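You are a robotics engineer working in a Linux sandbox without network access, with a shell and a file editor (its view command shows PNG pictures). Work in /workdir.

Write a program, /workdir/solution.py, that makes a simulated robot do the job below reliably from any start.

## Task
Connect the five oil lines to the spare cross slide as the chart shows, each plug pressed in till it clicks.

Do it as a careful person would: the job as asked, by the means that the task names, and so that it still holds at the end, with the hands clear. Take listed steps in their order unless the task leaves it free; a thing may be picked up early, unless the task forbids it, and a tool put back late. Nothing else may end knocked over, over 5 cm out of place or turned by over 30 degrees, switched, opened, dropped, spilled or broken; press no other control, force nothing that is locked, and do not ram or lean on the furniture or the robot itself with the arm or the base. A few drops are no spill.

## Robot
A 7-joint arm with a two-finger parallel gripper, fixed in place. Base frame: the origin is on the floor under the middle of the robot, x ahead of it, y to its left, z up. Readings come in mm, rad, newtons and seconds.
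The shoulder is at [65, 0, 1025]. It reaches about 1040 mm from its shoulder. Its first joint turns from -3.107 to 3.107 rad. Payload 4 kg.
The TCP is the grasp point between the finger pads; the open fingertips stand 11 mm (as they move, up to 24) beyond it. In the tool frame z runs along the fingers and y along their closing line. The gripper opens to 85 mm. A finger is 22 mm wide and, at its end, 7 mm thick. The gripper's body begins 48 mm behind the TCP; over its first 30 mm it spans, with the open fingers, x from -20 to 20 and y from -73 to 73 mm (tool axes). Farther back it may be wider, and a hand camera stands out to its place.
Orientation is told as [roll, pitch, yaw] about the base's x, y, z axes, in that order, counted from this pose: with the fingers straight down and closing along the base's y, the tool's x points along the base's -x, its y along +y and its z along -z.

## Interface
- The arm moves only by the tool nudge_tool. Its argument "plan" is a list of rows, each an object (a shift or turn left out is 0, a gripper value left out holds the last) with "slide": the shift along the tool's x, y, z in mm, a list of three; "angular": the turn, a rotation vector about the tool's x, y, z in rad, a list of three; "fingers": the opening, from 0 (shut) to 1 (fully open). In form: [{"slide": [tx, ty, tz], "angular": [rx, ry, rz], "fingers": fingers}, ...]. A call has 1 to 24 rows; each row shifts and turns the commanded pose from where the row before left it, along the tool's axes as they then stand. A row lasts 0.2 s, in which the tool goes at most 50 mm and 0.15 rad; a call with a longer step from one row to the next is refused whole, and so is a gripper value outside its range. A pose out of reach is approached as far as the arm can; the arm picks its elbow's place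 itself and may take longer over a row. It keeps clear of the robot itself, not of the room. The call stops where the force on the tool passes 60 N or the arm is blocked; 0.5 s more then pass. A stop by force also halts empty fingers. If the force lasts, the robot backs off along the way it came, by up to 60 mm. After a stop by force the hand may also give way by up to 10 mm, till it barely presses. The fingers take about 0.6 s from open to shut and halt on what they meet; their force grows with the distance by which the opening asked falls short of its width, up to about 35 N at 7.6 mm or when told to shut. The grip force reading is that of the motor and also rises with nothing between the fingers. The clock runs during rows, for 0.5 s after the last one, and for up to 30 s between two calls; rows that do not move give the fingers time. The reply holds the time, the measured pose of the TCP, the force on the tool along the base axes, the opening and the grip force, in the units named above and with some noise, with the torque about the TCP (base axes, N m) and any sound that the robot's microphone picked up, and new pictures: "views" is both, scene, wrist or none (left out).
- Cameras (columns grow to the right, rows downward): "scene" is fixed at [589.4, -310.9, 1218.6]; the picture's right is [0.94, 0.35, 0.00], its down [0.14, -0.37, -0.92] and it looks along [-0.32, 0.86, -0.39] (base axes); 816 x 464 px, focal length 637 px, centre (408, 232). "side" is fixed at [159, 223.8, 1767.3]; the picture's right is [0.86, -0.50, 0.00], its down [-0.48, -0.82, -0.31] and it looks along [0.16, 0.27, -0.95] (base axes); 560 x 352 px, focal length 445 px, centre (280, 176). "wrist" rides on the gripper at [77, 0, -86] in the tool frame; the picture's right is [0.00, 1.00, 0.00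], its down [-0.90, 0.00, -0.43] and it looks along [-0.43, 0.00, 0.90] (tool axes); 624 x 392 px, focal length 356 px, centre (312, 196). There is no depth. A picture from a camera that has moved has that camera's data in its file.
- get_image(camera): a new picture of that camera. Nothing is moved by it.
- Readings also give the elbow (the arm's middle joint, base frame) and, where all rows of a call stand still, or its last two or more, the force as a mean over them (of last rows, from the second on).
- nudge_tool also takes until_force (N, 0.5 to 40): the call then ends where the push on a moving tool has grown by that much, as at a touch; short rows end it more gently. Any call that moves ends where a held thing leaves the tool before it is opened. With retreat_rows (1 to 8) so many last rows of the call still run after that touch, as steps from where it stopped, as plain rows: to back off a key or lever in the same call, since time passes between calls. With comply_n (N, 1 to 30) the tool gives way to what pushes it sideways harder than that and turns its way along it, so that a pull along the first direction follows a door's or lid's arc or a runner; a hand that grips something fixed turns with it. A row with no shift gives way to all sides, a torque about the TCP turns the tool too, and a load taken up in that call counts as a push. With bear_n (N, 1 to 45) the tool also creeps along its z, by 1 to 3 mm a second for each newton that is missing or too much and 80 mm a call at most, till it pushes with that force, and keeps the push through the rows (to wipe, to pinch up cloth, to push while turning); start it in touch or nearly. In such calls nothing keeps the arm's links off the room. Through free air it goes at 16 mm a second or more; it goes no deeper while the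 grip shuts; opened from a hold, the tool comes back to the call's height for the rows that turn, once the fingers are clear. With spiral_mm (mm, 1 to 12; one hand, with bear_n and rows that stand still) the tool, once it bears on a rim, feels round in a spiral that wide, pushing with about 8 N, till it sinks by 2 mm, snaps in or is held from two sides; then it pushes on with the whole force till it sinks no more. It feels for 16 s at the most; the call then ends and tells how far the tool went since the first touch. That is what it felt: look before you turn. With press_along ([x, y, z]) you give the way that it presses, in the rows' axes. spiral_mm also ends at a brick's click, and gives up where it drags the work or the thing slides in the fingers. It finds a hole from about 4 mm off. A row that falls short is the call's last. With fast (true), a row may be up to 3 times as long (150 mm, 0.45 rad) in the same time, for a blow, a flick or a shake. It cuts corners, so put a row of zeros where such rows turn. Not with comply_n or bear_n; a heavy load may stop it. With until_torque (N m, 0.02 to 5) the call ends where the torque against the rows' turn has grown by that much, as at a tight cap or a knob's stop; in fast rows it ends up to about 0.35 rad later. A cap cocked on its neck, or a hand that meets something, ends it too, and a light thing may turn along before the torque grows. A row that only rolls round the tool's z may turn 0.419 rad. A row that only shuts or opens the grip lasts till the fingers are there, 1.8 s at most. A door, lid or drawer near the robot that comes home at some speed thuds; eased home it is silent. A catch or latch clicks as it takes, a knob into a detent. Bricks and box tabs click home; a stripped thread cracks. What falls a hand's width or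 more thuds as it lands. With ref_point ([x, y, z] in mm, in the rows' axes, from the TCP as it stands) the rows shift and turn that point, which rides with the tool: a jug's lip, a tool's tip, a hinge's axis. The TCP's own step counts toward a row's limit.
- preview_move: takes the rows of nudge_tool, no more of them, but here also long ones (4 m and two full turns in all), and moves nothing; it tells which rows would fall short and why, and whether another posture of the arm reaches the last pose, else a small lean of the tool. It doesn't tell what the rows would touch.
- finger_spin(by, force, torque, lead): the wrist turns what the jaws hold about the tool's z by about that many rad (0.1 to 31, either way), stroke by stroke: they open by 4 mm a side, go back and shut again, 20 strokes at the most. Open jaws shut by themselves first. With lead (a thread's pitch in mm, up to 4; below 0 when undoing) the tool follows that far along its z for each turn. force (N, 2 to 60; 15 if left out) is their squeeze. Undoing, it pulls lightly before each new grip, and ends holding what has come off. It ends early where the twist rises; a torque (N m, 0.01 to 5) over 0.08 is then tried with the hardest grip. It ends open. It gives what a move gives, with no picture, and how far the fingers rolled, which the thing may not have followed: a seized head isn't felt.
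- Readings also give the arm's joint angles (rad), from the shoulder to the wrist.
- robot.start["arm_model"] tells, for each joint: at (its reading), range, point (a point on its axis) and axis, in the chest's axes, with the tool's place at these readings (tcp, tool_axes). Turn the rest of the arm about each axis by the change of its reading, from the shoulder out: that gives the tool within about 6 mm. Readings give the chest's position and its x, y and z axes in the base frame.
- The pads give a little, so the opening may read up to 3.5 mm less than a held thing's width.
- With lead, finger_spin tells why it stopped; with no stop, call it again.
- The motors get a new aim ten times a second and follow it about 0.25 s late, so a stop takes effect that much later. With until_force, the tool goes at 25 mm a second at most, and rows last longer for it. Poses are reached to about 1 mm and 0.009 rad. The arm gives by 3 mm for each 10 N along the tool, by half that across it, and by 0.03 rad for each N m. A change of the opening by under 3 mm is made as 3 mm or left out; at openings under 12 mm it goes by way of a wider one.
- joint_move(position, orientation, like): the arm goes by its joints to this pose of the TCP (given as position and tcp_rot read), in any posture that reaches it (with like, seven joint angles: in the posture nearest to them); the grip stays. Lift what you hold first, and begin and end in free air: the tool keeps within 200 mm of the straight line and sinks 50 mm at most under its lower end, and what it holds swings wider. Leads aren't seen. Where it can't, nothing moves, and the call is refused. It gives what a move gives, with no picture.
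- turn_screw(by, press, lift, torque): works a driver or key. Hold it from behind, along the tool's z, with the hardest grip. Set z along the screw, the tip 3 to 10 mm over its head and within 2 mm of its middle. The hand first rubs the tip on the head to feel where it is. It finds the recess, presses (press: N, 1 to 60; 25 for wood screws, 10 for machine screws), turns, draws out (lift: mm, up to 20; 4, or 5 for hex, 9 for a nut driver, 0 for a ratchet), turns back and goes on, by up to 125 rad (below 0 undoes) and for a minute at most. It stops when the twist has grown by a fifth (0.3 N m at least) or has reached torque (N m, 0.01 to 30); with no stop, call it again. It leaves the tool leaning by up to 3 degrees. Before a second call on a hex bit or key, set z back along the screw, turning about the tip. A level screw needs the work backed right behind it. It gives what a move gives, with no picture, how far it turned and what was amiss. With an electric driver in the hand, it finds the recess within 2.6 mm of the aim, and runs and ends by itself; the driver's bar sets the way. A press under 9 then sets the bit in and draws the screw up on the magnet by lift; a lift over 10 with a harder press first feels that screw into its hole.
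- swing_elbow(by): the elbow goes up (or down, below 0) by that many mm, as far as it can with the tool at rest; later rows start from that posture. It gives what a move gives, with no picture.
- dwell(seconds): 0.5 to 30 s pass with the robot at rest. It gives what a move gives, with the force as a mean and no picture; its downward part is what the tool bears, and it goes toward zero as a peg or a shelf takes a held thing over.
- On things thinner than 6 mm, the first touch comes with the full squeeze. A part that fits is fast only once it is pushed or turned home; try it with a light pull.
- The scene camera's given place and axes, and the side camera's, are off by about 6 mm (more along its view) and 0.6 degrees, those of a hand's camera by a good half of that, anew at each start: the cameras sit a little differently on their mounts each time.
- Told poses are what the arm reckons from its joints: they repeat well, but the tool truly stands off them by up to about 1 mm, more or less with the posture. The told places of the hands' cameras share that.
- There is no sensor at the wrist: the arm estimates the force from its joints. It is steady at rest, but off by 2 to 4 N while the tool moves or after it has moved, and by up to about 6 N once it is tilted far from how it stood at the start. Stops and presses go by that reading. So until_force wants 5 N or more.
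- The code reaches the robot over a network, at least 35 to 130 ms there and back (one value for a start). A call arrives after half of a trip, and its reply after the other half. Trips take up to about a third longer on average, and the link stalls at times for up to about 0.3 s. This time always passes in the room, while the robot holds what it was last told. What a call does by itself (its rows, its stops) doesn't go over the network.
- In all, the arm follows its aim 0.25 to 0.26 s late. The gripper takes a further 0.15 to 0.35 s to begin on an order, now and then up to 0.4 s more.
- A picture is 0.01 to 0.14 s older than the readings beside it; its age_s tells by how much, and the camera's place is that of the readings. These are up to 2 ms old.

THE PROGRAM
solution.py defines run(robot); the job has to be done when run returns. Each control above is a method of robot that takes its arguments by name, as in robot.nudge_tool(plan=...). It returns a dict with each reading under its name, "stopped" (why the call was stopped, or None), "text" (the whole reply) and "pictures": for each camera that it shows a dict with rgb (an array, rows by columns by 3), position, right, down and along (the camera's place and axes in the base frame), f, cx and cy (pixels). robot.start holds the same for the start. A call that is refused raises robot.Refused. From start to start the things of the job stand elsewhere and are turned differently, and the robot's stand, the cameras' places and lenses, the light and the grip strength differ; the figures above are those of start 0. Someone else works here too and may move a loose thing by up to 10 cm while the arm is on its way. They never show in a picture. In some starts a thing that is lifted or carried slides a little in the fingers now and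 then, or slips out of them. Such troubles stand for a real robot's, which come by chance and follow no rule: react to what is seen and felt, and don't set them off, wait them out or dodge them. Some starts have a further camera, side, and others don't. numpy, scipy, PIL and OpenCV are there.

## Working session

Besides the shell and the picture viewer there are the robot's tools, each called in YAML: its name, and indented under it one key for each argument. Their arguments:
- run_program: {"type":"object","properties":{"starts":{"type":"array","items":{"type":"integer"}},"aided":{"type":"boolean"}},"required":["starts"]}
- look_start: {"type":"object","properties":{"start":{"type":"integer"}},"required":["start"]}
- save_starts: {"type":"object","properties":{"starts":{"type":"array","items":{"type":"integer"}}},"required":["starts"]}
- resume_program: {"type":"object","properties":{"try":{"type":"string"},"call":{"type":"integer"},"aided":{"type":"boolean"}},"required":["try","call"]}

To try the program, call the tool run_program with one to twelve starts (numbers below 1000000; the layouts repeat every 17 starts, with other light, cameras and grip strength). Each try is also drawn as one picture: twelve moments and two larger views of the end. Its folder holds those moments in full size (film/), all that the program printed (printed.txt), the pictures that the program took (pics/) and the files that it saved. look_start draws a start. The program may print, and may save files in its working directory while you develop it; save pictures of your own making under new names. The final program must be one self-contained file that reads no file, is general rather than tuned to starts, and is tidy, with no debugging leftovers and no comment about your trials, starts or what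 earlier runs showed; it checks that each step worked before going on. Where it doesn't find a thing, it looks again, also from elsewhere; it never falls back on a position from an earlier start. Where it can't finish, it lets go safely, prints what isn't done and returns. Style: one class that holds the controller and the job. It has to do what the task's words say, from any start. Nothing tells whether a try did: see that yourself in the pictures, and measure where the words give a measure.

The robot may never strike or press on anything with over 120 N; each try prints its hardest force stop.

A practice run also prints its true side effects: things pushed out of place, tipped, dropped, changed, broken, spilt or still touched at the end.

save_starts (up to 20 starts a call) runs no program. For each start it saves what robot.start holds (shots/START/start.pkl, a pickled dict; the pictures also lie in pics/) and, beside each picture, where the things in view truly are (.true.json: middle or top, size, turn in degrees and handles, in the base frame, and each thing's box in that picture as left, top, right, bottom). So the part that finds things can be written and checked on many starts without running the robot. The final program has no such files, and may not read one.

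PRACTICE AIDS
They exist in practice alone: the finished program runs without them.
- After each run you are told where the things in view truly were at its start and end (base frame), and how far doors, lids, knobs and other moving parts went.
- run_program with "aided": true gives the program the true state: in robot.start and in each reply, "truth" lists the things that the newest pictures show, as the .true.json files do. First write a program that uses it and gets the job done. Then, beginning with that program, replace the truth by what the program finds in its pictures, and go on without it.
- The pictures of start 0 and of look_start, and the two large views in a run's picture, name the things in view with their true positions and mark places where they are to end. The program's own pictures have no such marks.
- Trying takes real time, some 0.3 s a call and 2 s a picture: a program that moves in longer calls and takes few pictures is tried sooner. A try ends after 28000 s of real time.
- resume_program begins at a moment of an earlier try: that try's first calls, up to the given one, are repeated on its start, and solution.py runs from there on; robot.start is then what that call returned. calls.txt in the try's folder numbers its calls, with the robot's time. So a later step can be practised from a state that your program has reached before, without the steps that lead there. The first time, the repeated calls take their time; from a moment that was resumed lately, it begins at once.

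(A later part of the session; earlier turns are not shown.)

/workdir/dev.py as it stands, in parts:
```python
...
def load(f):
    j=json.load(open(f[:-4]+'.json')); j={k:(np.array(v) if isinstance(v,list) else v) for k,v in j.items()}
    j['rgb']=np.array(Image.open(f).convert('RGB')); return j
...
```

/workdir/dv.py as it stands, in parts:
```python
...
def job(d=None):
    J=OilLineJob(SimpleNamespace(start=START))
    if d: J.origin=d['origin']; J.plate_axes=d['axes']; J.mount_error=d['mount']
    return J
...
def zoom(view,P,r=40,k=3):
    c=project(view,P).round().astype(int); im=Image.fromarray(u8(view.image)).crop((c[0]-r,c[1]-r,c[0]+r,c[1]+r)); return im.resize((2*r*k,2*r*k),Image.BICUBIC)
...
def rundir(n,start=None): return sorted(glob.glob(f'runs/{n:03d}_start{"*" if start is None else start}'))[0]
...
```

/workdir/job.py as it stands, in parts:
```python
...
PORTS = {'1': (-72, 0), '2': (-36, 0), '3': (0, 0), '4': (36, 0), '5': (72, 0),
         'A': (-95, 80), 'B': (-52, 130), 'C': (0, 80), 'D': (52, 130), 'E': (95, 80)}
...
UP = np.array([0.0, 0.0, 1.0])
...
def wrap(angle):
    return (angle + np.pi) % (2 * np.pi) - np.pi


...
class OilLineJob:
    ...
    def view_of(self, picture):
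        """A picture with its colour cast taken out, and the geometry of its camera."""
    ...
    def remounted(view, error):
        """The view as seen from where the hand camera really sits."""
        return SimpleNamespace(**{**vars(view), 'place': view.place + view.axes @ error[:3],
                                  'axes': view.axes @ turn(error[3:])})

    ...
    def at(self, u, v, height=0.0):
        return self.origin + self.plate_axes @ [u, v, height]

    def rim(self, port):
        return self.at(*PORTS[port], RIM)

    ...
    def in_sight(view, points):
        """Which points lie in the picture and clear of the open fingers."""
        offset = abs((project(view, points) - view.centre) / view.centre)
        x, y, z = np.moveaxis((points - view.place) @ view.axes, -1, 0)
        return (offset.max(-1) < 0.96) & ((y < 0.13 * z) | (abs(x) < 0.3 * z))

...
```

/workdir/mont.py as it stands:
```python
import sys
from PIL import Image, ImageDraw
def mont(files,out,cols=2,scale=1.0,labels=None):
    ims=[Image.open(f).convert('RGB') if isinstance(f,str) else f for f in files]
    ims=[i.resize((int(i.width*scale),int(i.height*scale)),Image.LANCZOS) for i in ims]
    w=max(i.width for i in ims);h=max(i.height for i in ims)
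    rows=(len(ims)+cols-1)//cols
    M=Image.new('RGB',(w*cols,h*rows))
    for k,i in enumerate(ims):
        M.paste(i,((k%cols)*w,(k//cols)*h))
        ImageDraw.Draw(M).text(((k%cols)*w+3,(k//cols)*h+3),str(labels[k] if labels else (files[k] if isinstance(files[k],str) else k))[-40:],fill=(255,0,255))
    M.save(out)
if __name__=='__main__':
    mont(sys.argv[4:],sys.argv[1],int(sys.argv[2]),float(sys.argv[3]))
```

run_program:
  starts: [34,37,38,40,42,44]
  aided: true

```text
start 34: the program crashed; ended at 818 s after 482 calls; force stops 0; side effects: none; picture: runs/027_start34/film.png
truly, at the start (base frame, mm): red oil line middle [562.0, 384.0, 743.0]; red plug middle [600.0, 473.0, 748.0], turned -35.0 degrees; red plug middle [633.0, 450.0, 748.0], turned -35.0 degrees; blue oil line middle [251.0, 707.0, 743.0]; blue plug middle [325.0, 769.0, 748.0], turned -62.0 degrees; blue plug middle [344.0, 734.0, 748.0], turned -62.0 degrees; yellow oil line middle [421.0, 263.0, 743.0]; yellow plug middle [495.0, 325.0, 748.0], turned -62.0 degrees; yellow plug middle [513.0, 290.0, 748.0], turned -62.0 degrees; green oil line middle [44.0, 646.0, 743.0]; green plug middle [61.0, 742.0, 748.0], turned -22.0 degrees; green plug middle [98.0, 727.0, 748.0], turned -22.0 degrees; white oil line middle [149.0, 749.0, 743.0]; white plug middle [204.0, 832.0, 748.0], turned -57.0 degrees; white plug middle [226.0, 798.0, 748.0], turned -57.0 degrees
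truly, at the end (base frame, mm): red oil line middle [393.0, 623.0, 780.0]; red plug middle [259.0, 639.0, 751.0], turned -91.0 degrees; red plug middle [418.0, 591.0, 801.0], turned 149.0 degrees; blue oil line middle [406.0, 557.0, 817.0]; blue plug middle [345.0, 491.0, 799.0], turned -74.0 degrees; blue plug middle [353.0, 586.0, 801.0], turned 180.0 degrees; yellow oil line middle [422.0, 486.0, 821.0]; yellow plug middle [487.0, 452.0, 801.0], turned -137.0 degrees; yellow plug middle [363.0, 462.0, 801.0], turned 61.0 degrees; green oil line middle [452.0, 449.0, 827.0]; green plug middle [492.0, 518.0, 801.0], turned 88.0 degrees; green plug middle [389.0, 437.0, 801.0], turned 180.0 degrees; white oil line middle [443.0, 447.0, 828.0]; white plug middle [420.0, 519.0, 804.0], turned -149.0 degrees; white plug middle [414.0, 412.0, 801.0], turned -166.0 degrees
trail -180 spin 205 top 328 open 18.5
   ! 336 swing_elbow   SHORT [342.7, 572.6, 842.2] [0.6, 0.9, -1.6] [ 0.9  0.7 -0.3  1.8  1.4  0.2  1.7]
   in hand [ 1.8  0.2 -0.1] 0.8 true [-0.4  0.3 -0.5]   spiral [  0.2  -0.8 -11.6] True press -2.1 [ 0.  0. 18.] click z0; eased z0; left z0
# 360 t=706 blue->2
  366 saw [-209.  103.   11.] h-161 d16 s0.83 true [-209.  102.   11.] [-94.  80.  61.]
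  374 pick ok #0 cost 6.0 risk 2.4 tilt 65/1 head -135 trail 126 spin 16 top 137 open 16.5
   ! 377 swing_elbow   SHORT [315.3, 488.7, 835.5] [1.9, -0.2, 2.5] [1.7 1.  0.1 1.7 1.3 1.1 0.5]
   in hand [-1.1 -2.3  0. ] 0.75 true [-1.4 -0.3  1. ]   spiral [ -1.9  -2.8 -13.2] True press 7.0 [-3. -2. 29.] z3; eased z3; press -0.5 [ 1. -0.  0.] z-2; eased z-2;# 414 t=786 blue->2
  420 saw true [-32.   7.  59.] [-94.  80.  61.]
Traceback (most recent call last):
  File "solution.py", line 1251, in run
    try: J.work()
         ~~~~~~^^
  File "solution.py", line 1203, in work
    self.connect_port(port)
    ~~~~~~~~~~~~~~~~~^^^^^^
  File "solution.py", line 1193, in connect_port
    self.connect_plug(colour, port, anchor)
    ~~~~~~~~~~~~~~~~~^^^^^^^^^^^^^^^^^^^^^^
  File "solution.py", line 1228, in connect_plug
    super().connect_plug(colour, port, anchor)
    ~~~~~~~~~~~~~~~~~~~~^^^^^^^^^^^^^^^^^^^^^^
  File "solution.py", line 1170, in connect_plug
    scene = self.find_loose(colour, anchor)
  File "solution.py", line 1006, in find_loose
    for near in self.likely_places(colour, anchor):
                ~~~~~~~~~~~~~~~~~~^^^^^^^^^^^^^^^^
  File "solution.py", line 1002, in likely_places
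    plugs = [plug for _, plug, _ in self.survey(u, v, [colour]) if self.is_loose(plug, anchor)]
                                    ~~~~~~~~~~~^^^^^^^^^^^^^^^^
  File "solution.py", line 973, in survey
    shown = sample(self.paint(view, colour, 520), project(view, floor)[None])[0] > 0.6
            ~~~~~~^^^^^^^^^^^^^^^^^^^^^^^^^^^^^^^^^^^^^^^^^^^^^^^^^^^^^^^^^^^
  File "solution.py", line 104, in sample
    values = cv2.remap(image, flat, None, cv2.INTER_LINEAR)
cv2.error: OpenCV(4.12.0) /io/opencv/modules/imgproc/src/imgwarp.cpp:1713: error: (-215:Assertion failed) dst.cols < SHRT_MAX && dst.rows < SHRT_MAX && src.cols < SHRT_MAX && src.rows < SHRT_MAX in function 'remap'

start 37: the program ran to its end; ended at 925 s after 528 calls; force stops 0; side effects: none; picture: runs/027_start37/film.png
truly, at the start (base frame, mm): red oil line middle [633.0, 290.0, 743.0]; red plug middle [674.0, 378.0, 748.0], turned -37.0 degrees; red plug middle [705.0, 354.0, 748.0], turned -37.0 degrees; blue oil line middle [192.0, 485.0, 743.0]; blue plug middle [233.0, 573.0, 748.0], turned -37.0 degrees; blue plug middle [265.0, 549.0, 748.0], turned -37.0 degrees; yellow oil line middle [467.0, 252.0, 743.0]; yellow plug middle [532.0, 324.0, 748.0], turned -56.0 degrees; yellow plug middle [554.0, 291.0, 748.0], turned -56.0 degrees; green oil line middle [199.0, 711.0, 743.0]; green plug middle [228.0, 789.0, 748.0], turned -9.0 degrees; green plug middle [267.0, 782.0, 748.0], turned -9.0 degrees; white oil line middle [126.0, 587.0, 743.0]; white plug middle [186.0, 664.0, 748.0], turned -50.0 degrees; white plug middle [211.0, 633.0, 748.0], turned -50.0 degrees
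truly, at the end (base frame, mm): red oil line middle [397.0, 565.0, 793.0]; red plug middle [418.0, 521.0, 801.0], turned 153.0 degrees; red plug middle [315.0, 679.0, 750.0], turned -134.0 degrees; blue oil line middle [388.0, 475.0, 836.0]; blue plug middle [338.0, 417.0, 801.0], turned 164.0 degrees; blue plug middle [353.0, 516.0, 801.0], turned 166.0 degrees; yellow oil line middle [395.0, 394.0, 818.0]; yellow plug middle [363.0, 392.0, 801.0], turned -58.0 degrees; yellow plug middle [487.0, 381.0, 801.0], turned -161.0 degrees; green oil line middle [447.0, 379.0, 829.0]; green plug middle [492.0, 447.0, 801.0], turned 47.0 degrees; green plug middle [389.0, 366.0, 801.0], turned -168.0 degrees; white oil line middle [395.0, 411.0, 814.0]; white plug middle [420.0, 448.0, 801.0], turned 104.0 degrees; white plug middle [414.0, 341.0, 801.0], turned -148.0 degrees; oil line chart middle [559.0, 654.0, 873.0], turned -29.0 degrees

start 38: the program ran to its end; ended at 804 s after 471 calls; force stops 0; side effects: none; picture: runs/027_start38/film.png
truly, at the start (base frame, mm): red oil line middle [742.0, 7.0, 743.0]; red plug middle [743.0, 104.0, 748.0], turned -13.0 degrees; red plug middle [782.0, 95.0, 748.0], turned -13.0 degrees; blue oil line middle [276.0, 340.0, 743.0]; blue plug middle [304.0, 433.0, 748.0], turned -28.0 degrees; blue plug middle [339.0, 414.0, 748.0], turned -28.0 degrees; yellow oil line middle [597.0, 118.0, 743.0]; yellow plug middle [655.0, 195.0, 748.0], turned -49.0 degrees; yellow plug middle [682.0, 164.0, 748.0], turned -49.0 degrees; green oil line middle [389.0, 535.0, 743.0]; green plug middle [389.0, 632.0, 748.0], turned -12.0 degrees; green plug middle [428.0, 624.0, 748.0], turned -12.0 degrees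; white oil line middle [223.0, 475.0, 743.0]; white plug middle [286.0, 548.0, 748.0], turned -53.0 degrees; white plug middle [310.0, 516.0, 748.0], turned -53.0 degrees
truly, at the end (base frame, mm): red oil line middle [487.0, 360.0, 873.0]; red plug middle [525.0, 414.0, 801.0], turned 133.0 degrees; red plug middle [419.0, 336.0, 801.0], turned 8.0 degrees; blue oil line middle [426.0, 337.0, 821.0]; blue plug middle [444.0, 311.0, 801.0], turned 178.0 degrees; blue plug middle [459.0, 409.0, 801.0], turned -134.0 degrees; yellow oil line middle [505.0, 267.0, 871.0]; yellow plug middle [469.0, 285.0, 801.0], turned -30.0 degrees; yellow plug middle [593.0, 275.0, 801.0], turned 63.0 degrees; green oil line middle [560.0, 301.0, 877.0]; green plug middle [495.0, 260.0, 801.0], turned 31.0 degrees; green plug middle [598.0, 341.0, 801.0], turned 68.0 degrees; white oil line middle [548.0, 288.0, 854.0]; white plug middle [526.0, 342.0, 801.0], turned 121.0 degrees; white plug middle [520.0, 235.0, 801.0], turned -162.0 degrees

start 40: the program ran to its end; ended at 958 s after 608 calls; force stops 1, the hardest at 60 N; side effects: none; picture: runs/027_start40/film.png
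truly, at the start (base frame, mm): red oil line middle [675.0, 290.0, 743.0]; red plug middle [698.0, 386.0, 748.0], turned -34.0 degrees; red plug middle [732.0, 363.0, 748.0], turned -34.0 degrees; blue oil line middle [304.0, 607.0, 743.0]; blue plug middle [385.0, 665.0, 748.0], turned -77.0 degrees; blue plug middle [394.0, 626.0, 748.0], turned -77.0 degrees; yellow oil line middle [549.0, 227.0, 743.0]; yellow plug middle [608.0, 303.0, 748.0], turned -50.0 degrees; yellow plug middle [633.0, 272.0, 748.0], turned -50.0 degrees; green oil line middle [131.0, 599.0, 743.0]; green plug middle [137.0, 695.0, 748.0], turned -16.0 degrees; green plug middle [175.0, 685.0, 748.0], turned -16.0 degrees; white oil line middle [214.0, 598.0, 743.0]; white plug middle [276.0, 672.0, 748.0], turned -52.0 degrees; white plug middle [301.0, 641.0, 748.0], turned -52.0 degrees
truly, at the end (base frame, mm): red oil line middle [541.0, 523.0, 795.0]; red plug middle [484.0, 611.0, 748.0], turned -147.0 degrees; red plug middle [489.0, 521.0, 801.0], turned 148.0 degrees; blue oil line middle [445.0, 467.0, 872.0]; blue plug middle [408.0, 417.0, 801.0], turned -121.0 degrees; blue plug middle [424.0, 515.0, 801.0], turned 169.0 degrees; yellow oil line middle [468.0, 381.0, 817.0]; yellow plug middle [558.0, 381.0, 801.0], turned 76.0 degrees; yellow plug middle [434.0, 391.0, 801.0], turned 158.0 degrees; green oil line middle [522.0, 379.0, 826.0]; green plug middle [563.0, 447.0, 801.0], turned 89.0 degrees; green plug middle [460.0, 366.0, 801.0], turned 179.0 degrees; white oil line middle [518.0, 407.0, 819.0]; white plug middle [485.0, 341.0, 801.0], turned -148.0 degrees; white plug middle [491.0, 448.0, 801.0], turned 63.0 degrees; oil line chart middle [738.0,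 617.0, 873.0], turned -54.0 degrees

start 42: the program ran to its end; ended at 934 s after 542 calls; force stops 0; side effects: none; picture: runs/027_start42/film.png
truly, at the start (base frame, mm): red oil line middle [531.0, 28.0, 743.0]; red plug middle [567.0, 118.0, 748.0], turned -34.0 degrees; red plug middle [600.0, 96.0, 748.0], turned -34.0 degrees; blue oil line middle [203.0, 492.0, 743.0]; blue plug middle [260.0, 570.0, 748.0], turned -48.0 degrees; blue plug middle [287.0, 540.0, 748.0], turned -48.0 degrees; yellow oil line middle [398.0, 169.0, 743.0]; yellow plug middle [489.0, 199.0, 748.0], turned -83.0 degrees; yellow plug middle [494.0, 160.0, 748.0], turned -83.0 degrees; green oil line middle [3.0, 605.0, 743.0]; green plug middle [38.0, 695.0, 748.0], turned -33.0 degrees; green plug middle [72.0, 673.0, 748.0], turned -33.0 degrees; white oil line middle [209.0, 637.0, 743.0]; white plug middle [237.0, 730.0, 748.0], turned -28.0 degrees; white plug middle [272.0, 711.0, 748.0], turned -28.0 degrees
truly, at the end (base frame, mm): red oil line middle [349.0, 469.0, 800.0]; red plug middle [269.0, 565.0, 753.0], turned 85.0 degrees; red plug middle [383.0, 485.0, 801.0], turned 123.0 degrees; blue oil line middle [370.0, 524.0, 790.0]; blue plug middle [317.0, 480.0, 801.0], turned 149.0 degrees; blue plug middle [298.0, 617.0, 748.0], turned 54.0 degrees; yellow oil line middle [368.0, 362.0, 807.0]; yellow plug middle [328.0, 356.0, 801.0], turned -77.0 degrees; yellow plug middle [452.0, 346.0, 801.0], turned -165.0 degrees; green oil line middle [408.0, 389.0, 860.0]; green plug middle [354.0, 331.0, 801.0], turned 68.0 degrees; green plug middle [457.0, 412.0, 801.0], turned 47.0 degrees; white oil line middle [403.0, 367.0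, 823.0]; white plug middle [384.0, 413.0, 801.0], turned -153.0 degrees; white plug middle [379.0, 306.0, 801.0], turned -123.0 degrees; oil line chart middle [546.0, 603.0, 873.0], turned -26.0 degrees

start 44: the program crashed; ended at 369 s after 258 calls; force stops 0; side effects: none; picture: runs/027_start44/film.png
truly, at the start (base frame, mm): red oil line middle [711.0, 193.0, 743.0]; red plug middle [793.0, 244.0, 748.0], turned -70.0 degrees; red plug middle [807.0, 207.0, 748.0], turned -70.0 degrees; blue oil line middle [367.0, 516.0, 743.0]; blue plug middle [417.0, 599.0, 748.0], turned -42.0 degrees; blue plug middle [446.0, 572.0, 748.0], turned -42.0 degrees; yellow oil line middle [538.0, 179.0, 743.0]; yellow plug middle [599.0, 254.0, 748.0], turned -51.0 degrees; yellow plug middle [624.0, 223.0, 748.0], turned -51.0 degrees; green oil line middle [186.0, 561.0, 743.0]; green plug middle [180.0, 658.0, 748.0], turned -8.0 degrees; green plug middle [219.0, 653.0, 748.0], turned -8.0 degrees; white oil line middle [270.0, 631.0, 743.0]; white plug middle [351.0, 688.0, 748.0], turned -80.0 degrees; white plug middle [359.0, 649.0, 748.0], turned -79.0 degrees
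truly, at the end (base frame, mm): red oil line middle [703.0, 217.0, 743.0]; red plug middle [791.0, 250.0, 748.0], turned -82.0 degrees; red plug middle [797.0, 230.0, 748.0], turned -73.0 degrees; blue oil line middle [367.0, 516.0, 743.0]; blue plug middle [417.0, 599.0, 748.0], turned -42.0 degrees; blue plug middle [446.0, 572.0, 748.0], turned -42.0 degrees; yellow oil line middle [584.0, 407.0, 814.0]; yellow plug middle [496.0, 376.0, 783.0], turned 132.0 degrees; yellow plug middle [593.0, 346.0, 801.0], turned -155.0 degrees; green oil line middle [186.0, 561.0, 743.0]; green plug middle [180.0, 658.0, 748.0], turned -8.0 degrees; green plug middle [219.0, 653.0, 748.0], turned -8.0 degrees; white oil line middle [270.0, 631.0, 743.0]; white plug middle [351.0, 688.0, 748.0], turned -80.0 degrees; white plug middle [359.0, 649.0, 748.0], turned -79.0 degrees
.] h-66 d8 s0.86 [191.  95.   9.] h-95 d10 s0.82 true [316.  66.  10.] [192.  92.   8.]
  109 pick ok #0 cost 4.5 risk 0.3 tilt 85/-1 head -45 trail 0 spin 50 top 359 open 18.4
   in hand [ 2.2 -0.1 -0.1] 0.9 true [ 1.3 -0.1  0.3]   spiral [  0.4   0.4 -12. ] True press 2.3 [-1. -1. 20.] click z0; eased z0; left z0
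# 135 t=217 yellow->3
  141 saw [267. 100.  12.] h-23 d21 s0.81 true [270.  98.  10.] [96. 80. 59.]
  149 pick ok #0 cost 4.1 risk 3.3 tilt 65/1 head -60 trail 40 spin -26 top 140 open 16.4
   in hand [-0.7 -0.6 -0.3] 0.89 true [-0.7  0.5  0.5]   spiral [  1.8  -5.4 -13.2] True press 7.1 [-1. -3. 27.] z3; eased z3; press -0.4 [ 2. -0. -0.]; eased;# 188 t=315 yellow->3
  194 saw true [ 7. 33. 41.] [96. 80. 59.]
  202 saw true [ 7. 33. 41.] [96. 80. 59.]
  212 saw true [ 7. 33. 41.] [96. 80. 59.]
Traceback (most recent call last):
  File "solution.py", line 1251, in run
    try: J.work()
         ~~~~~~^^
  File "solution.py", line 1203, in work
    self.connect_port(port)
    ~~~~~~~~~~~~~~~~~^^^^^^
  File "solution.py", line 1193, in connect_port
    self.connect_plug(colour, port, anchor)
    ~~~~~~~~~~~~~~~~~^^^^^^^^^^^^^^^^^^^^^^
  File "solution.py", line 1228, in connect_plug
    super().connect_plug(colour, port, anchor)
    ~~~~~~~~~~~~~~~~~~~~^^^^^^^^^^^^^^^^^^^^^^
  File "solution.py", line 1170, in connect_plug
    scene = self.find_loose(colour, anchor)
  File "solution.py", line 1006, in find_loose
    for near in self.likely_places(colour, anchor):
                ~~~~~~~~~~~~~~~~~~^^^^^^^^^^^^^^^^
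  File "solution.py", line 1002, in likely_places
    plugs = [plug for _, plug, _ in self.survey(u, v, [colour]) if self.is_loose(plug, anchor)]
                                    ~~~~~~~~~~~^^^^^^^^^^^^^^^^
  File "solution.py", line 973, in survey
    shown = sample(self.paint(view, colour, 520), project(view, floor)[None])[0] > 0.6
            ~~~~~~^^^^^^^^^^^^^^^^^^^^^^^^^^^^^^^^^^^^^^^^^^^^^^^^^^^^^^^^^^^
  File "solution.py", line 104, in sample
    values = cv2.remap(image, flat, None, cv2.INTER_LINEAR)
cv2.error: OpenCV(4.12.0) /io/opencv/modules/imgproc/src/imgwarp.cpp:1713: error: (-215:Assertion failed) dst.cols < SHRT_MAX && dst.rows < SHRT_MAX && src.cols < SHRT_MAX && src.rows < SHRT_MAX in function 'remap'
```

```bash
cd /workdir; cat > log.sh <<'E'
#!/bin/bash
# log.sh RUN [START]
for d in $(ls -d /workdir/runs/$(printf %03d $1)_start${2:-*}); do echo "== $d"; grep -v '^ *$' $d/printed.txt | sed '/^Traceback/,$d' | sed 's/;#/;\n#/; s/  */ /g; s/\. / /g; s/\.\]/]/g; s/\[ /[/g; s/ \]/]/g; s/click z0; eased z0; left z0/OK/; s/! [0-9]* swing_elbow SHORT.*\] \[/swing [/' | cut -c1-${W:-190}; done
E
./log.sh 27 34 | grep -v ' saw ' | head -40;  ./log.sh 27 37 | tail -32
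```

```text
== /workdir/runs/027_start34
# 18 t=27 yellow->E
 32 pick ok #0 cost 4.6 risk 1.5 tilt 65/1 head -60 trail 15 spin -130 top 341 open 18.5
 swing [0.2 1 -0.4 2.1 0.9 -0.8 -3]
 in hand [0.8 -0.5 -0.3] 0.79 true [0.7 1 0.9] spiral [1.1 -3.8 -11.7] True press 1.6 [-0 -1 25] OK
# 58 t=106 yellow->3
 72 pick ok #0 cost 1.2 risk 0.2 tilt 45/1 head -45 trail 40 spin -44 top 139 open 16.0
 swing [0.1 0.8 -0.8 2.1 0.8 -0.1 -3]
 in hand [1.3 -0.6 0.4] 0.9 true [-0.1 0 -1.5] spiral [4 -2.5 -11.3] True press 2.3 [-1 -1 22] OK
# 95 t=184 green->D
 114 pick ok #0 cost 6.5 risk 0.4 tilt 35/1 head -165 trail 0 spin 81 top 382 open 18.5
 swing [1.1 1.1 -0.3 0.8 0.9 1.4 1.2]
 in hand [0.8 -0.5 0.6] 0.93 true [-1.4 0.4 -0.7] spiral [0.4 -0.3 -12.7] True press 2.9 [-2 -0 14] OK
# 137 t=266 green->4
 154 pick ok #0 cost 1.2 risk 0.4 tilt 55/1 head -15 trail 83 spin -30 top 141 open 18.5
 swing [0.2 0.9 -0.3 1.6 -0.9 1 -0.8]
 in hand [1.6 -0.8 -0.9] 0.89 true [0.1 0.4 -1.1] spiral [0.6 -0.7 -12.9] False press 2.6 [-0 -1 9] OK
# 172 t=357 white->5
 189 pick ok #0 cost 4.7 risk 0.5 tilt 35/1 head -75 trail 15 spin -154 top 336 open 18.5
 swing [0.5 0.6 -0.4 2.1 -0.2 -0.2 -2.6]
 in hand [1.7 -1.1 -0.6] 0.51 true [-1.2 0.6 -0.4] spiral [0.9 0.1 -15.5] False press 1.2 [-1 -1 9] OK
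# 208 t=443 white->C
 222 pick ok #0 cost 4.5 risk 0.8 tilt 45/1 head -165 trail -48 spin 160 top 244 open 18.5
 swing [1.3 1.1 0 0.9 0.7 1.4 1]
 in hand [1.5 0.7 0.4] 0.32 true [0.9 -0 -0.8] spiral [-2 -0.5 -11.3] True press 6.0 [-2 -4 27] z2; eased z2; press 4.0 [-2 -3 27] click z0; eased z2; left z3
# 273 t=536 red->B
 again [-0.4 -0.5 0] 0.59
 293 pick ok #1 cost 7.7 risk 0.4 tilt 45/-1 head -105 trail -180 spin 159 top 337 open 18.5
 swing [1.1 0.8 -0.2 1.7 -1.5 -0.6 1]
 in hand [-0.1 0.2 -1.1] 0.52 true [0.8 0.8 -1.8] spiral [-0.2 -1.2 -10] True press 4.9 [-1 -2 14] OK
# 318 t=627 blue->A
 332 pick ok #0 cost 4.5 risk 1.9 tilt 35/1 head -75 trail -180 spin 205 top 328 open 18.5
 swing [0.9 0.7 -0.3 1.8 1.4 0.2 1.7]
 in hand [1.8 0.2 -0.1] 0.8 true [-0.4 0.3 -0.5] spiral [0.2 -0.8 -11.6] True press -2.1 [0 0 18] OK
# 360 t=706 blue->2
 374 pick ok #0 cost 6.0 risk 2.4 tilt 65/1 head -135 trail 126 spin 16 top 137 open 16.5
 swing [1.7 1 0.1 1.7 1.3 1.1 0.5]
 in hand [-1.1 -2.3 0] 0.75 true [-1.4 -0.3 1] spiral [-1.9 -2.8 -13.2] True press 7.0 [-3 -2 29] z3; eased z3; press -0.5 [1 -0 0] z-2; eased z-2;
# 414 t=786 blue->2
 swing [1.2 1.1 -0.1 1 0.8 1.5 0.8]
 in hand [4.2 -1 -0.2] 0.42 true [2.2 -0.1 1.5] spiral [5.2 -1.5 -8.5] True press 10.5 [-2 -2 28] z8; eased z8; press 3.4 [-2 -0 24] click z0; eased z-1; left z0
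# 327 t=625 red->B
 336 saw [230 207 8] h96 d-0 s0.81 [268 212 8] h91 d0 s0.81 true [229 209 8] [268 213 8]
 again [0.1 1.9 0] 0.57
 350 pick ok #2 cost 6.7 risk 0.5 tilt 45/-1 head -105 trail -165 spin 159 top 352 open 18.4
 swing [1.4 0.8 0.4 1.9 -1.1 -0.3 0.5]
 in hand [-2.1 1.5 -2] 0.58 true [-1.2 0.6 1.2] spiral [0.5 -1.4 -10.3] False press 5.3 [-0 -3 6] OK
# 370 t=738 blue->A
 376 saw [-181 39 8] h98 d0 s0.82 [-220 33 8] h99 d-0 s0.81 true [-220 35 8] [-181 40 8]
 again [0.8 2.9 0] 0.59
 384 pick ok #0 cost 5.0 risk 0.4 tilt 45/-1 head -90 trail -180 spin -188 top 302 open 18.4
 in hand [-2.6 0.7 -1.3] 0.56 true [-2.9 0.6 1] spiral [-0.5 -0.3 -10.4] True press 3.3 [-1 -2 19] OK
# 409 t=806 blue->2
 415 saw [-305 159 8] h161 d-0 s0.78 true [-307 158 8] [-95 79 61]
 423 pick ok #0 cost 5.5 risk 1.0 tilt 75/-1 head -150 trail 126 spin 49 top 136 open 18.4
 swing [1.7 1.1 0.1 1.6 1.1 1.4 -2.7]
 in hand [4.1 0.8 0.6] 0.22 true [0.5 0.8 0.5] spiral [-0.6 -1.1 -9.5] True press 5.2 [-1 -1 18] OK
# 444 t=871 red->1
 453 saw [-236 168 11] h174 d12 s0.85 true [-53 129 61] [-237 168 10]
 NO PLAN
# 453 t=892 red->1
 459 saw [-236 169 10] h175 d13 s0.82 true [-53 129 61] [-237 168 10]
 NO PLAN
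# 459 t=902 red->1
 465 saw [-236 169 10] h176 d14 s0.81 true [-53 129 61] [-237 168 10]
 NO PLAN
# 465 t=913 red->1
 471 saw [-236 169 9] h174 d13 s0.82 true [-53 129 61] [-237 168 10]
 NO PLAN
ERR the red plug would not go into port 1
SEATED 2345ABCDE 925.3 101
```

```bash
cd /workdir && ./log.sh 27 44;  ./log.sh 27 42 | tail -42
```

```text
== /workdir/runs/027_start44
# 18 t=27 yellow->E
 24 saw [204 14 5] h82 d0 s0.82 [164 18 8] h81 d0 s0.81 true [166 19 6] [205 15 6]
 32 pick ok #0 cost 4.5 risk 1.7 tilt 55/1 head -120 trail 0 spin 158 top 364 open 18.4
 swing [1.1 0.8 0.5 2.1 -0.4 -0.6 2.9]
 in hand [0.3 0.9 0] 0.84 true [-0.6 0.6 -0.3] spiral [3.5 2 -9.3] True press 10.1 [-3 -3 29] z9; eased z9; press 9.8 [0 -5 52] z9; eased z9;
# 87 t=124 yellow->E
 93 saw true [316 66 10] [192 92 8]
 101 saw [313 67 12] h-66 d8 s0.86 [191 95 9] h-95 d10 s0.82 true [316 66 10] [192 92 8]
 109 pick ok #0 cost 4.5 risk 0.3 tilt 85/-1 head -45 trail 0 spin 50 top 359 open 18.4
 in hand [2.2 -0.1 -0.1] 0.9 true [1.3 -0.1 0.3] spiral [0.4 0.4 -12] True press 2.3 [-1 -1 20] OK
# 135 t=217 yellow->3
 141 saw [267 100 12] h-23 d21 s0.81 true [270 98 10] [96 80 59]
 149 pick ok #0 cost 4.1 risk 3.3 tilt 65/1 head -60 trail 40 spin -26 top 140 open 16.4
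 in hand [-0.7 -0.6 -0.3] 0.89 true [-0.7 0.5 0.5] spiral [1.8 -5.4 -13.2] True press 7.1 [-1 -3 27] z3; eased z3; press -0.4 [2 -0 -0]; eased;
# 188 t=315 yellow->3
 194 saw true [7 33 41] [96 80 59]
 202 saw true [7 33 41] [96 80 59]
 212 saw true [7 33 41] [96 80 59]
 247 saw [217 156 8] h42 d0 s0.89 true [219 157 7] [72 1 60]
 255 pick ok #0 cost 4.7 risk 0.4 tilt 65/1 head -165 trail -48 spin 153 top 243 open 18.2
 in hand [-0.5 1.6 -0.4] 0.5 true [-0 0.3 0.7] spiral [-2 -0.3 -9.9] True press 4.0 [-0 -1 24] OK
# 278 t=556 red->B
 287 saw [377 7 8] h100 d-0 s0.82 [338 -1 8] h102 d-0 s0.82 true [338 1 7] [377 9 7]
 295 pick ok #0 cost 4.9 risk 0.4 ASIDE tilt 65/1 head 131 trail 131 spin 29 top 59 open 18.2
# 299 t=597 red->B
 305 saw [250 101 8] h108 d0 s0.81 true [250 104 7] [398 72 7]
 313 pick ok #0 cost 5.4 risk 0.7 ASIDE tilt 85/1 head -1 trail -1 spin -109 top 58 open 18.2
# 317 t=640 red->B
 323 saw [405 69 8] h-1 d0 s0.81 [409 99 8] h1 d0 s0.81 true [411 99 7] [408 67 7]
 331 pick ok #0 cost 6.3 risk 1.4 ASIDE tilt 85/1 head 168 trail 168 spin 169 top 58 open 18.2
# 336 t=679 red->B
 342 saw [362 141 8] h57 d-0 s0.87 [249 104 8] h159 d0 s0.83 true [364 142 7] [247 104 7]
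 ! REFUSED 343 joint_move it found no way there; nothing moved
 352 pick ok #0 cost 7.5 risk 1.1 tilt 35/1 head -105 trail -165 spin 95 top 350 open 18.2
 in hand [0.7 -0.3 0.6] 0.85 true [-0.2 -0.1 0.6] spiral [0.7 -1.3 -13.7] False press 2.0 [-2 -2 15] OK
# 373 t=764 blue->A
 379 saw [-160 98 6] h87 d-2 s0.83 [-200 100 5] h88 d-2 s0.83 true [-199 102 7] [-159 100 7]
 387 pick ok #0 cost 7.1 risk 2.5 ASIDE tilt 75/1 head 180 trail 180 spin 92 top 61 open 18.2
 ! 388 nudge_tool stopped in row 6: the held thing left the tool; the commanded pose is [240.0, 580.5, 799.2] [-0.8, -0.3, 1.1] 
# 388 t=793 blue->A
 394 saw [-202 109 8] h88 d0 s0.77 [-160 97 8] h85 d0 s0.76 true [-202 111 7] [-159 100 7]
 402 pick ok #0 cost 5.5 risk 0.8 ASIDE tilt 85/1 head -176 trail -176 spin 96 top 58 open 18.2
# 406 t=839 blue->A
 414 saw [-329 100 8] h147 d-0 s0.79 true [-331 101 7] [-157 148 7]
 422 pick ok #0 cost 6.4 risk 0.6 tilt 55/1 head -105 trail 180 spin 107 top 334 open 18.2
 in hand [1.1 -0.1 -0.4] 0.93 true [0.1 -0 -0.5] spiral [-0.1 -0.8 -11.6] True press 3.2 [0 0 19] OK
# 444 t=900 blue->2
 450 saw [-203 162 8] h-173 d0 s0.86 true [-95 79 60] [-206 162 7]
 NO PLAN
# 450 t=912 blue->2
 456 saw [-204 162 8] h-171 d0 s0.81 true [-95 79 60] [-206 162 7]
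 NO PLAN
# 456 t=919 blue->2
 462 saw [-204 162 8] h-173 d0 s0.82 true [-95 79 60] [-206 162 7]
 NO PLAN
# 462 t=927 blue->2
 468 saw [-204 162 8] h-172 d0 s0.81 true [-95 79 60] [-206 162 7]
 NO PLAN
ERR the blue plug would not go into port 2
SEATED 345ABCDE 933.9 111
```

```bash
cd /workdir && cat >> dv.py <<'E'
def pics(run,start):
    """wrist views of a run as (name, view)"""
    J=job(); st=sorted(glob.glob(f'{rundir(run,start)}/state_*.pkl'),key=lambda f:int(f.split('_')[-1][:-4])); vars(J).update(pickle.load(open(st[-1],'rb'))); out=[]
    for f in sorted(glob.glob(f'{rundir(run,start)}/pics/*_wrist.png')):
        m=json.load(open(f[:-3]+'json')); m=m.get('camera',m) if isinstance(m.get('camera'),dict) else m
        out.append((f.split('/')[-1][:3],f,m))
    return J,out
def load_view(J,f,m): return J.remounted(J.view_of({**m,'rgb':np.array(Image.open(f).convert('RGB'))}),J.mount_error)
def grid(ims,cols,path='tmp/m1.png'):
    w=max(i.width for i in ims); h=max(i.height for i in ims); im=Image.new('RGB',(w*cols,h*((len(ims)+cols-1)//cols)))
    for n,i in enumerate(ims): im.paste(i,(n%cols*w,n//cols*h))
    im.save(path)
E
cat runs/027_start34/pics/003_wrist.json | head -c 600; ls runs/027_start34/pics | wc -l; ls runs/027_start34/pics | tail -3
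```

```text
{"position": [414.1, 509.5, 1138.9], "right": [0.822, -0.5694, -0.0027], "down": [-0.5694, -0.822, -0.0046], "along": [0.0004, 0.0053, -1.0], "f": 356.0, "cx": 312.0, "cy": 196.0, "age_s": 0.097}192
518_wrist.png
521_wrist.json
521_wrist.png
```

```bash
cd /workdir && cat > t24.py <<'E'
from dv import *
run,start,port=int(sys.argv[1]),int(sys.argv[2]),sys.argv[3]
J,P=pics(run,start); T=J.rim(port)+10*UP; ims=[]
lo,hi=int(sys.argv[4]),int(sys.argv[5])
for n,f,m in P:
    v=load_view(J,f,m); dist=np.linalg.norm(v.place-T)
    if lo<=int(n)<=hi and J.in_sight(v,T[None])[0] and dist<450:
        r=int(55*v.f/dist); im=zoom(v,T,r,1).resize((310,310),Image.BICUBIC); a=np.array(im); cv2.putText(a,n,(3,14),0,.5,(255,255,0)); ims.append(Image.fromarray(a))
print(len(ims)); grid(ims[:12],4)
E
python3 t24.py 27 34 C 240 460
```

```text
5
```

View /workdir/tmp/m1.png

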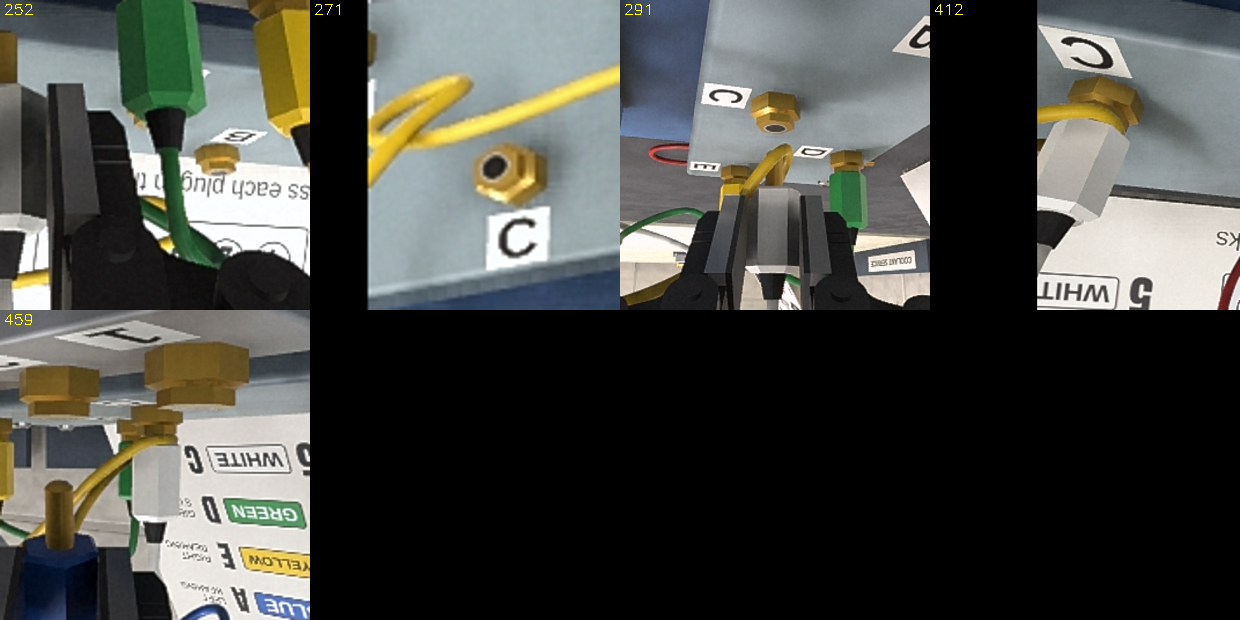

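```bash
cd /workdir
cat > t25.py <<'E'
from dv import *
import re
def lines_of(d):
    txt=open(d+'/printed.txt').read(); first={}; out=[]
    S=sorted(glob.glob(d+'/scene_*.pkl'),key=lambda f:int(f.split('_')[-1][:-4])); S=[(int(f.split('_')[-1][:-4]),pickle.load(open(f,'rb'))) for f in S]
    for blk in re.split(r'# (?=\d+ t=)',txt)[1:]:
        n,col,port=re.match(r'(\d+) t=\d+ (\w+)->(\w)',blk).groups(); m=re.search(r'pick ok.*? tilt (\d+)/(-?1) head (-?\d+) trail (-?\d+) spin (-?\d+)',blk)
        if not m or 'ASIDE' in blk or not ('click' in blk or 'press True' in blk): continue
        h,s=int(m[3]),int(m[5]); saw=re.findall(r'\[ *(-?\d+)\. +(-?\d+)\. +-?\d+\.\] h(-?\d+)',blk)
        if col not in first:
            saw=np.array(saw[-2:],float); side=0
            if len(saw)==2:
                i=np.argmin(abs(wrap(np.radians(saw[:,2]-(h-s))))); side='?' 
            first[col]=(port,h); continue
        u,v,hs=map(float,saw[-1]); a=np.array(PORTS[first[col][0]]); c=np.array(PORTS[port])-a; az=np.degrees(np.arctan2(c[1],c[0])); dr=np.degrees(np.arctan2(v-a[1],u-a[0]))
        w=lambda x:(x+180)%360-180
        tw=s+w(hs-dr)-2*w(az-dr); tw=(tw+360)%720-360
        T=[(k,t) for k,x in S if k>int(n)+25 for t in x['truth'] or [] if t['name']==col+' oil line']
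        out.append((tw,d[5:],col,f'h1 {first[col][1]} phi1 {w(first[col][1]-az):.0f} dir {dr:.0f} hs {hs:.0f} s {s} h2 {h}',[(t['centre'][2],t['top_z']) for k,t in T[:1]+T[-1:]]))
    return out
if __name__=='__main__':
  R=[r for p in sys.argv[1:] for d in sorted(glob.glob(f'runs/0{p}_*')) for r in lines_of(d)]
  for r in sorted(R,key=lambda r:(r[2],r[0])): print(round(r[0]),*r[1:])
E
python3 t25.py 25 27
```

```text
-243 027_start37 blue h1 -90 phi1 -36 dir 159 hs 161 s 49 h2 -150 [(836.0, 853.0), (836.0, 853.0)]
-211 027_start38 blue h1 -60 phi1 -6 dir 177 hs 164 s 61 h2 -135 [(836.0, 851.0), (836.0, 851.0)]
138 025_start19 green h1 -180 phi1 -83 dir -11 hs 23 s -68 h2 -45 [(825.0, 854.0), (823.0, 854.0)]
174 027_start40 green h1 -165 phi1 -68 dir -6 hs 11 s -26 h2 -15 [(827.0, 850.0), (826.0, 850.0)]
179 025_start0 green h1 -165 phi1 -68 dir 0 hs 14 s -29 h2 -15 [(827.0, 849.0), (821.0, 850.0)]
180 027_start37 green h1 -180 phi1 -83 dir 0 hs 28 s -43 h2 -15 [(829.0, 857.0), (829.0, 857.0)]
180 027_start42 green h1 165 phi1 -98 dir 1 hs 35 s -50 h2 -15 [(882.0, 930.0), (860.0, 891.0)]
181 027_start34 green h1 -165 phi1 -68 dir 2 hs 15 s -30 h2 -15 [(826.0, 849.0), (827.0, 849.0)]
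193 027_start38 green h1 180 phi1 -83 dir 14 hs 51 s -66 h2 -15 [(883.0, 933.0), (877.0, 925.0)]
-204 027_start38 red h1 -120 phi1 -21 dir 139 hs 179 s 1 h2 180 []
-71 027_start38 white h1 -75 phi1 153 dir 28 hs 13 s 152 h2 165 [(861.0, 896.0), (854.0, 890.0)]
-59 027_start37 white h1 -45 phi1 -177 dir 25 hs 0 s 180 h2 -180 [(814.0, 848.0), (814.0, 848.0)]
-43 025_start19 white h1 -75 phi1 153 dir 41 hs 9 s 171 h2 -180 [(839.0, 854.0), (839.0, 855.0)]
-39 027_start34 white h1 -75 phi1 153 dir 30 hs 35 s 160 h2 -165 [(828.0, 852.0), (828.0, 852.0)]
-22 027_start42 white h1 -45 phi1 -177 dir 47 hs 42 s 153 h2 -165 [(823.0, 856.0), (823.0, 856.0)]
191 025_start0 yellow h1 180 phi1 -40 dir 17 hs 2 s -107 h2 -105 [(868.0, 894.0), (852.0, 860.0)]
241 027_start38 yellow h1 165 phi1 -55 dir 6 hs 47 s -92 h2 -45 [(886.0, 934.0), (871.0, 911.0)]
243 027_start40 yellow h1 180 phi1 -40 dir 9 hs 34 s -79 h2 -45 [(819.0, 848.0), (817.0, 848.0)]
255 027_start34 yellow h1 -60 phi1 80 dir 20 hs -1 s -44 h2 -45 [(837.0, 853.0), (821.0, 848.0)]
264 025_start19 yellow h1 -90 phi1 50 dir 44 hs 7 s -67 h2 -60 [(859.0, 888.0), (818.0, 845.0)]
299 027_start37 yellow h1 -60 phi1 80 dir 64 hs 27 s -72 h2 -45 [(818.0, 848.0), (818.0, 848.0)]
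310 027_start42 yellow h1 -60 phi1 80 dir 61 hs 24 s -55 h2 -30 [(808.0, 845.0), (807.0, 845.0)]
```

```bash
cd /workdir && cat > t26.py <<'E'
from dv import *
ims=[]
for st in map(int,sys.argv[2:]):
    run=int(sys.argv[1]); J,P=pics(run,st); fs=sorted(glob.glob(f'{rundir(run,st)}/pics/*_scene.png')); f=fs[-1]; m=json.load(open(f[:-3]+'json'))
    v=J.view_of({**m,'rgb':np.array(Image.open(f).convert('RGB'))}); T=J.at(0,60,70); r=int(150*v.f/np.linalg.norm(v.place-T)); ims.append(zoom(v,T,r,1).resize((420,420),Image.BICUBIC))
grid(ims,3)
E
python3 t26.py 27 34 37 38 40 42 44
```

```text
(no output)
```

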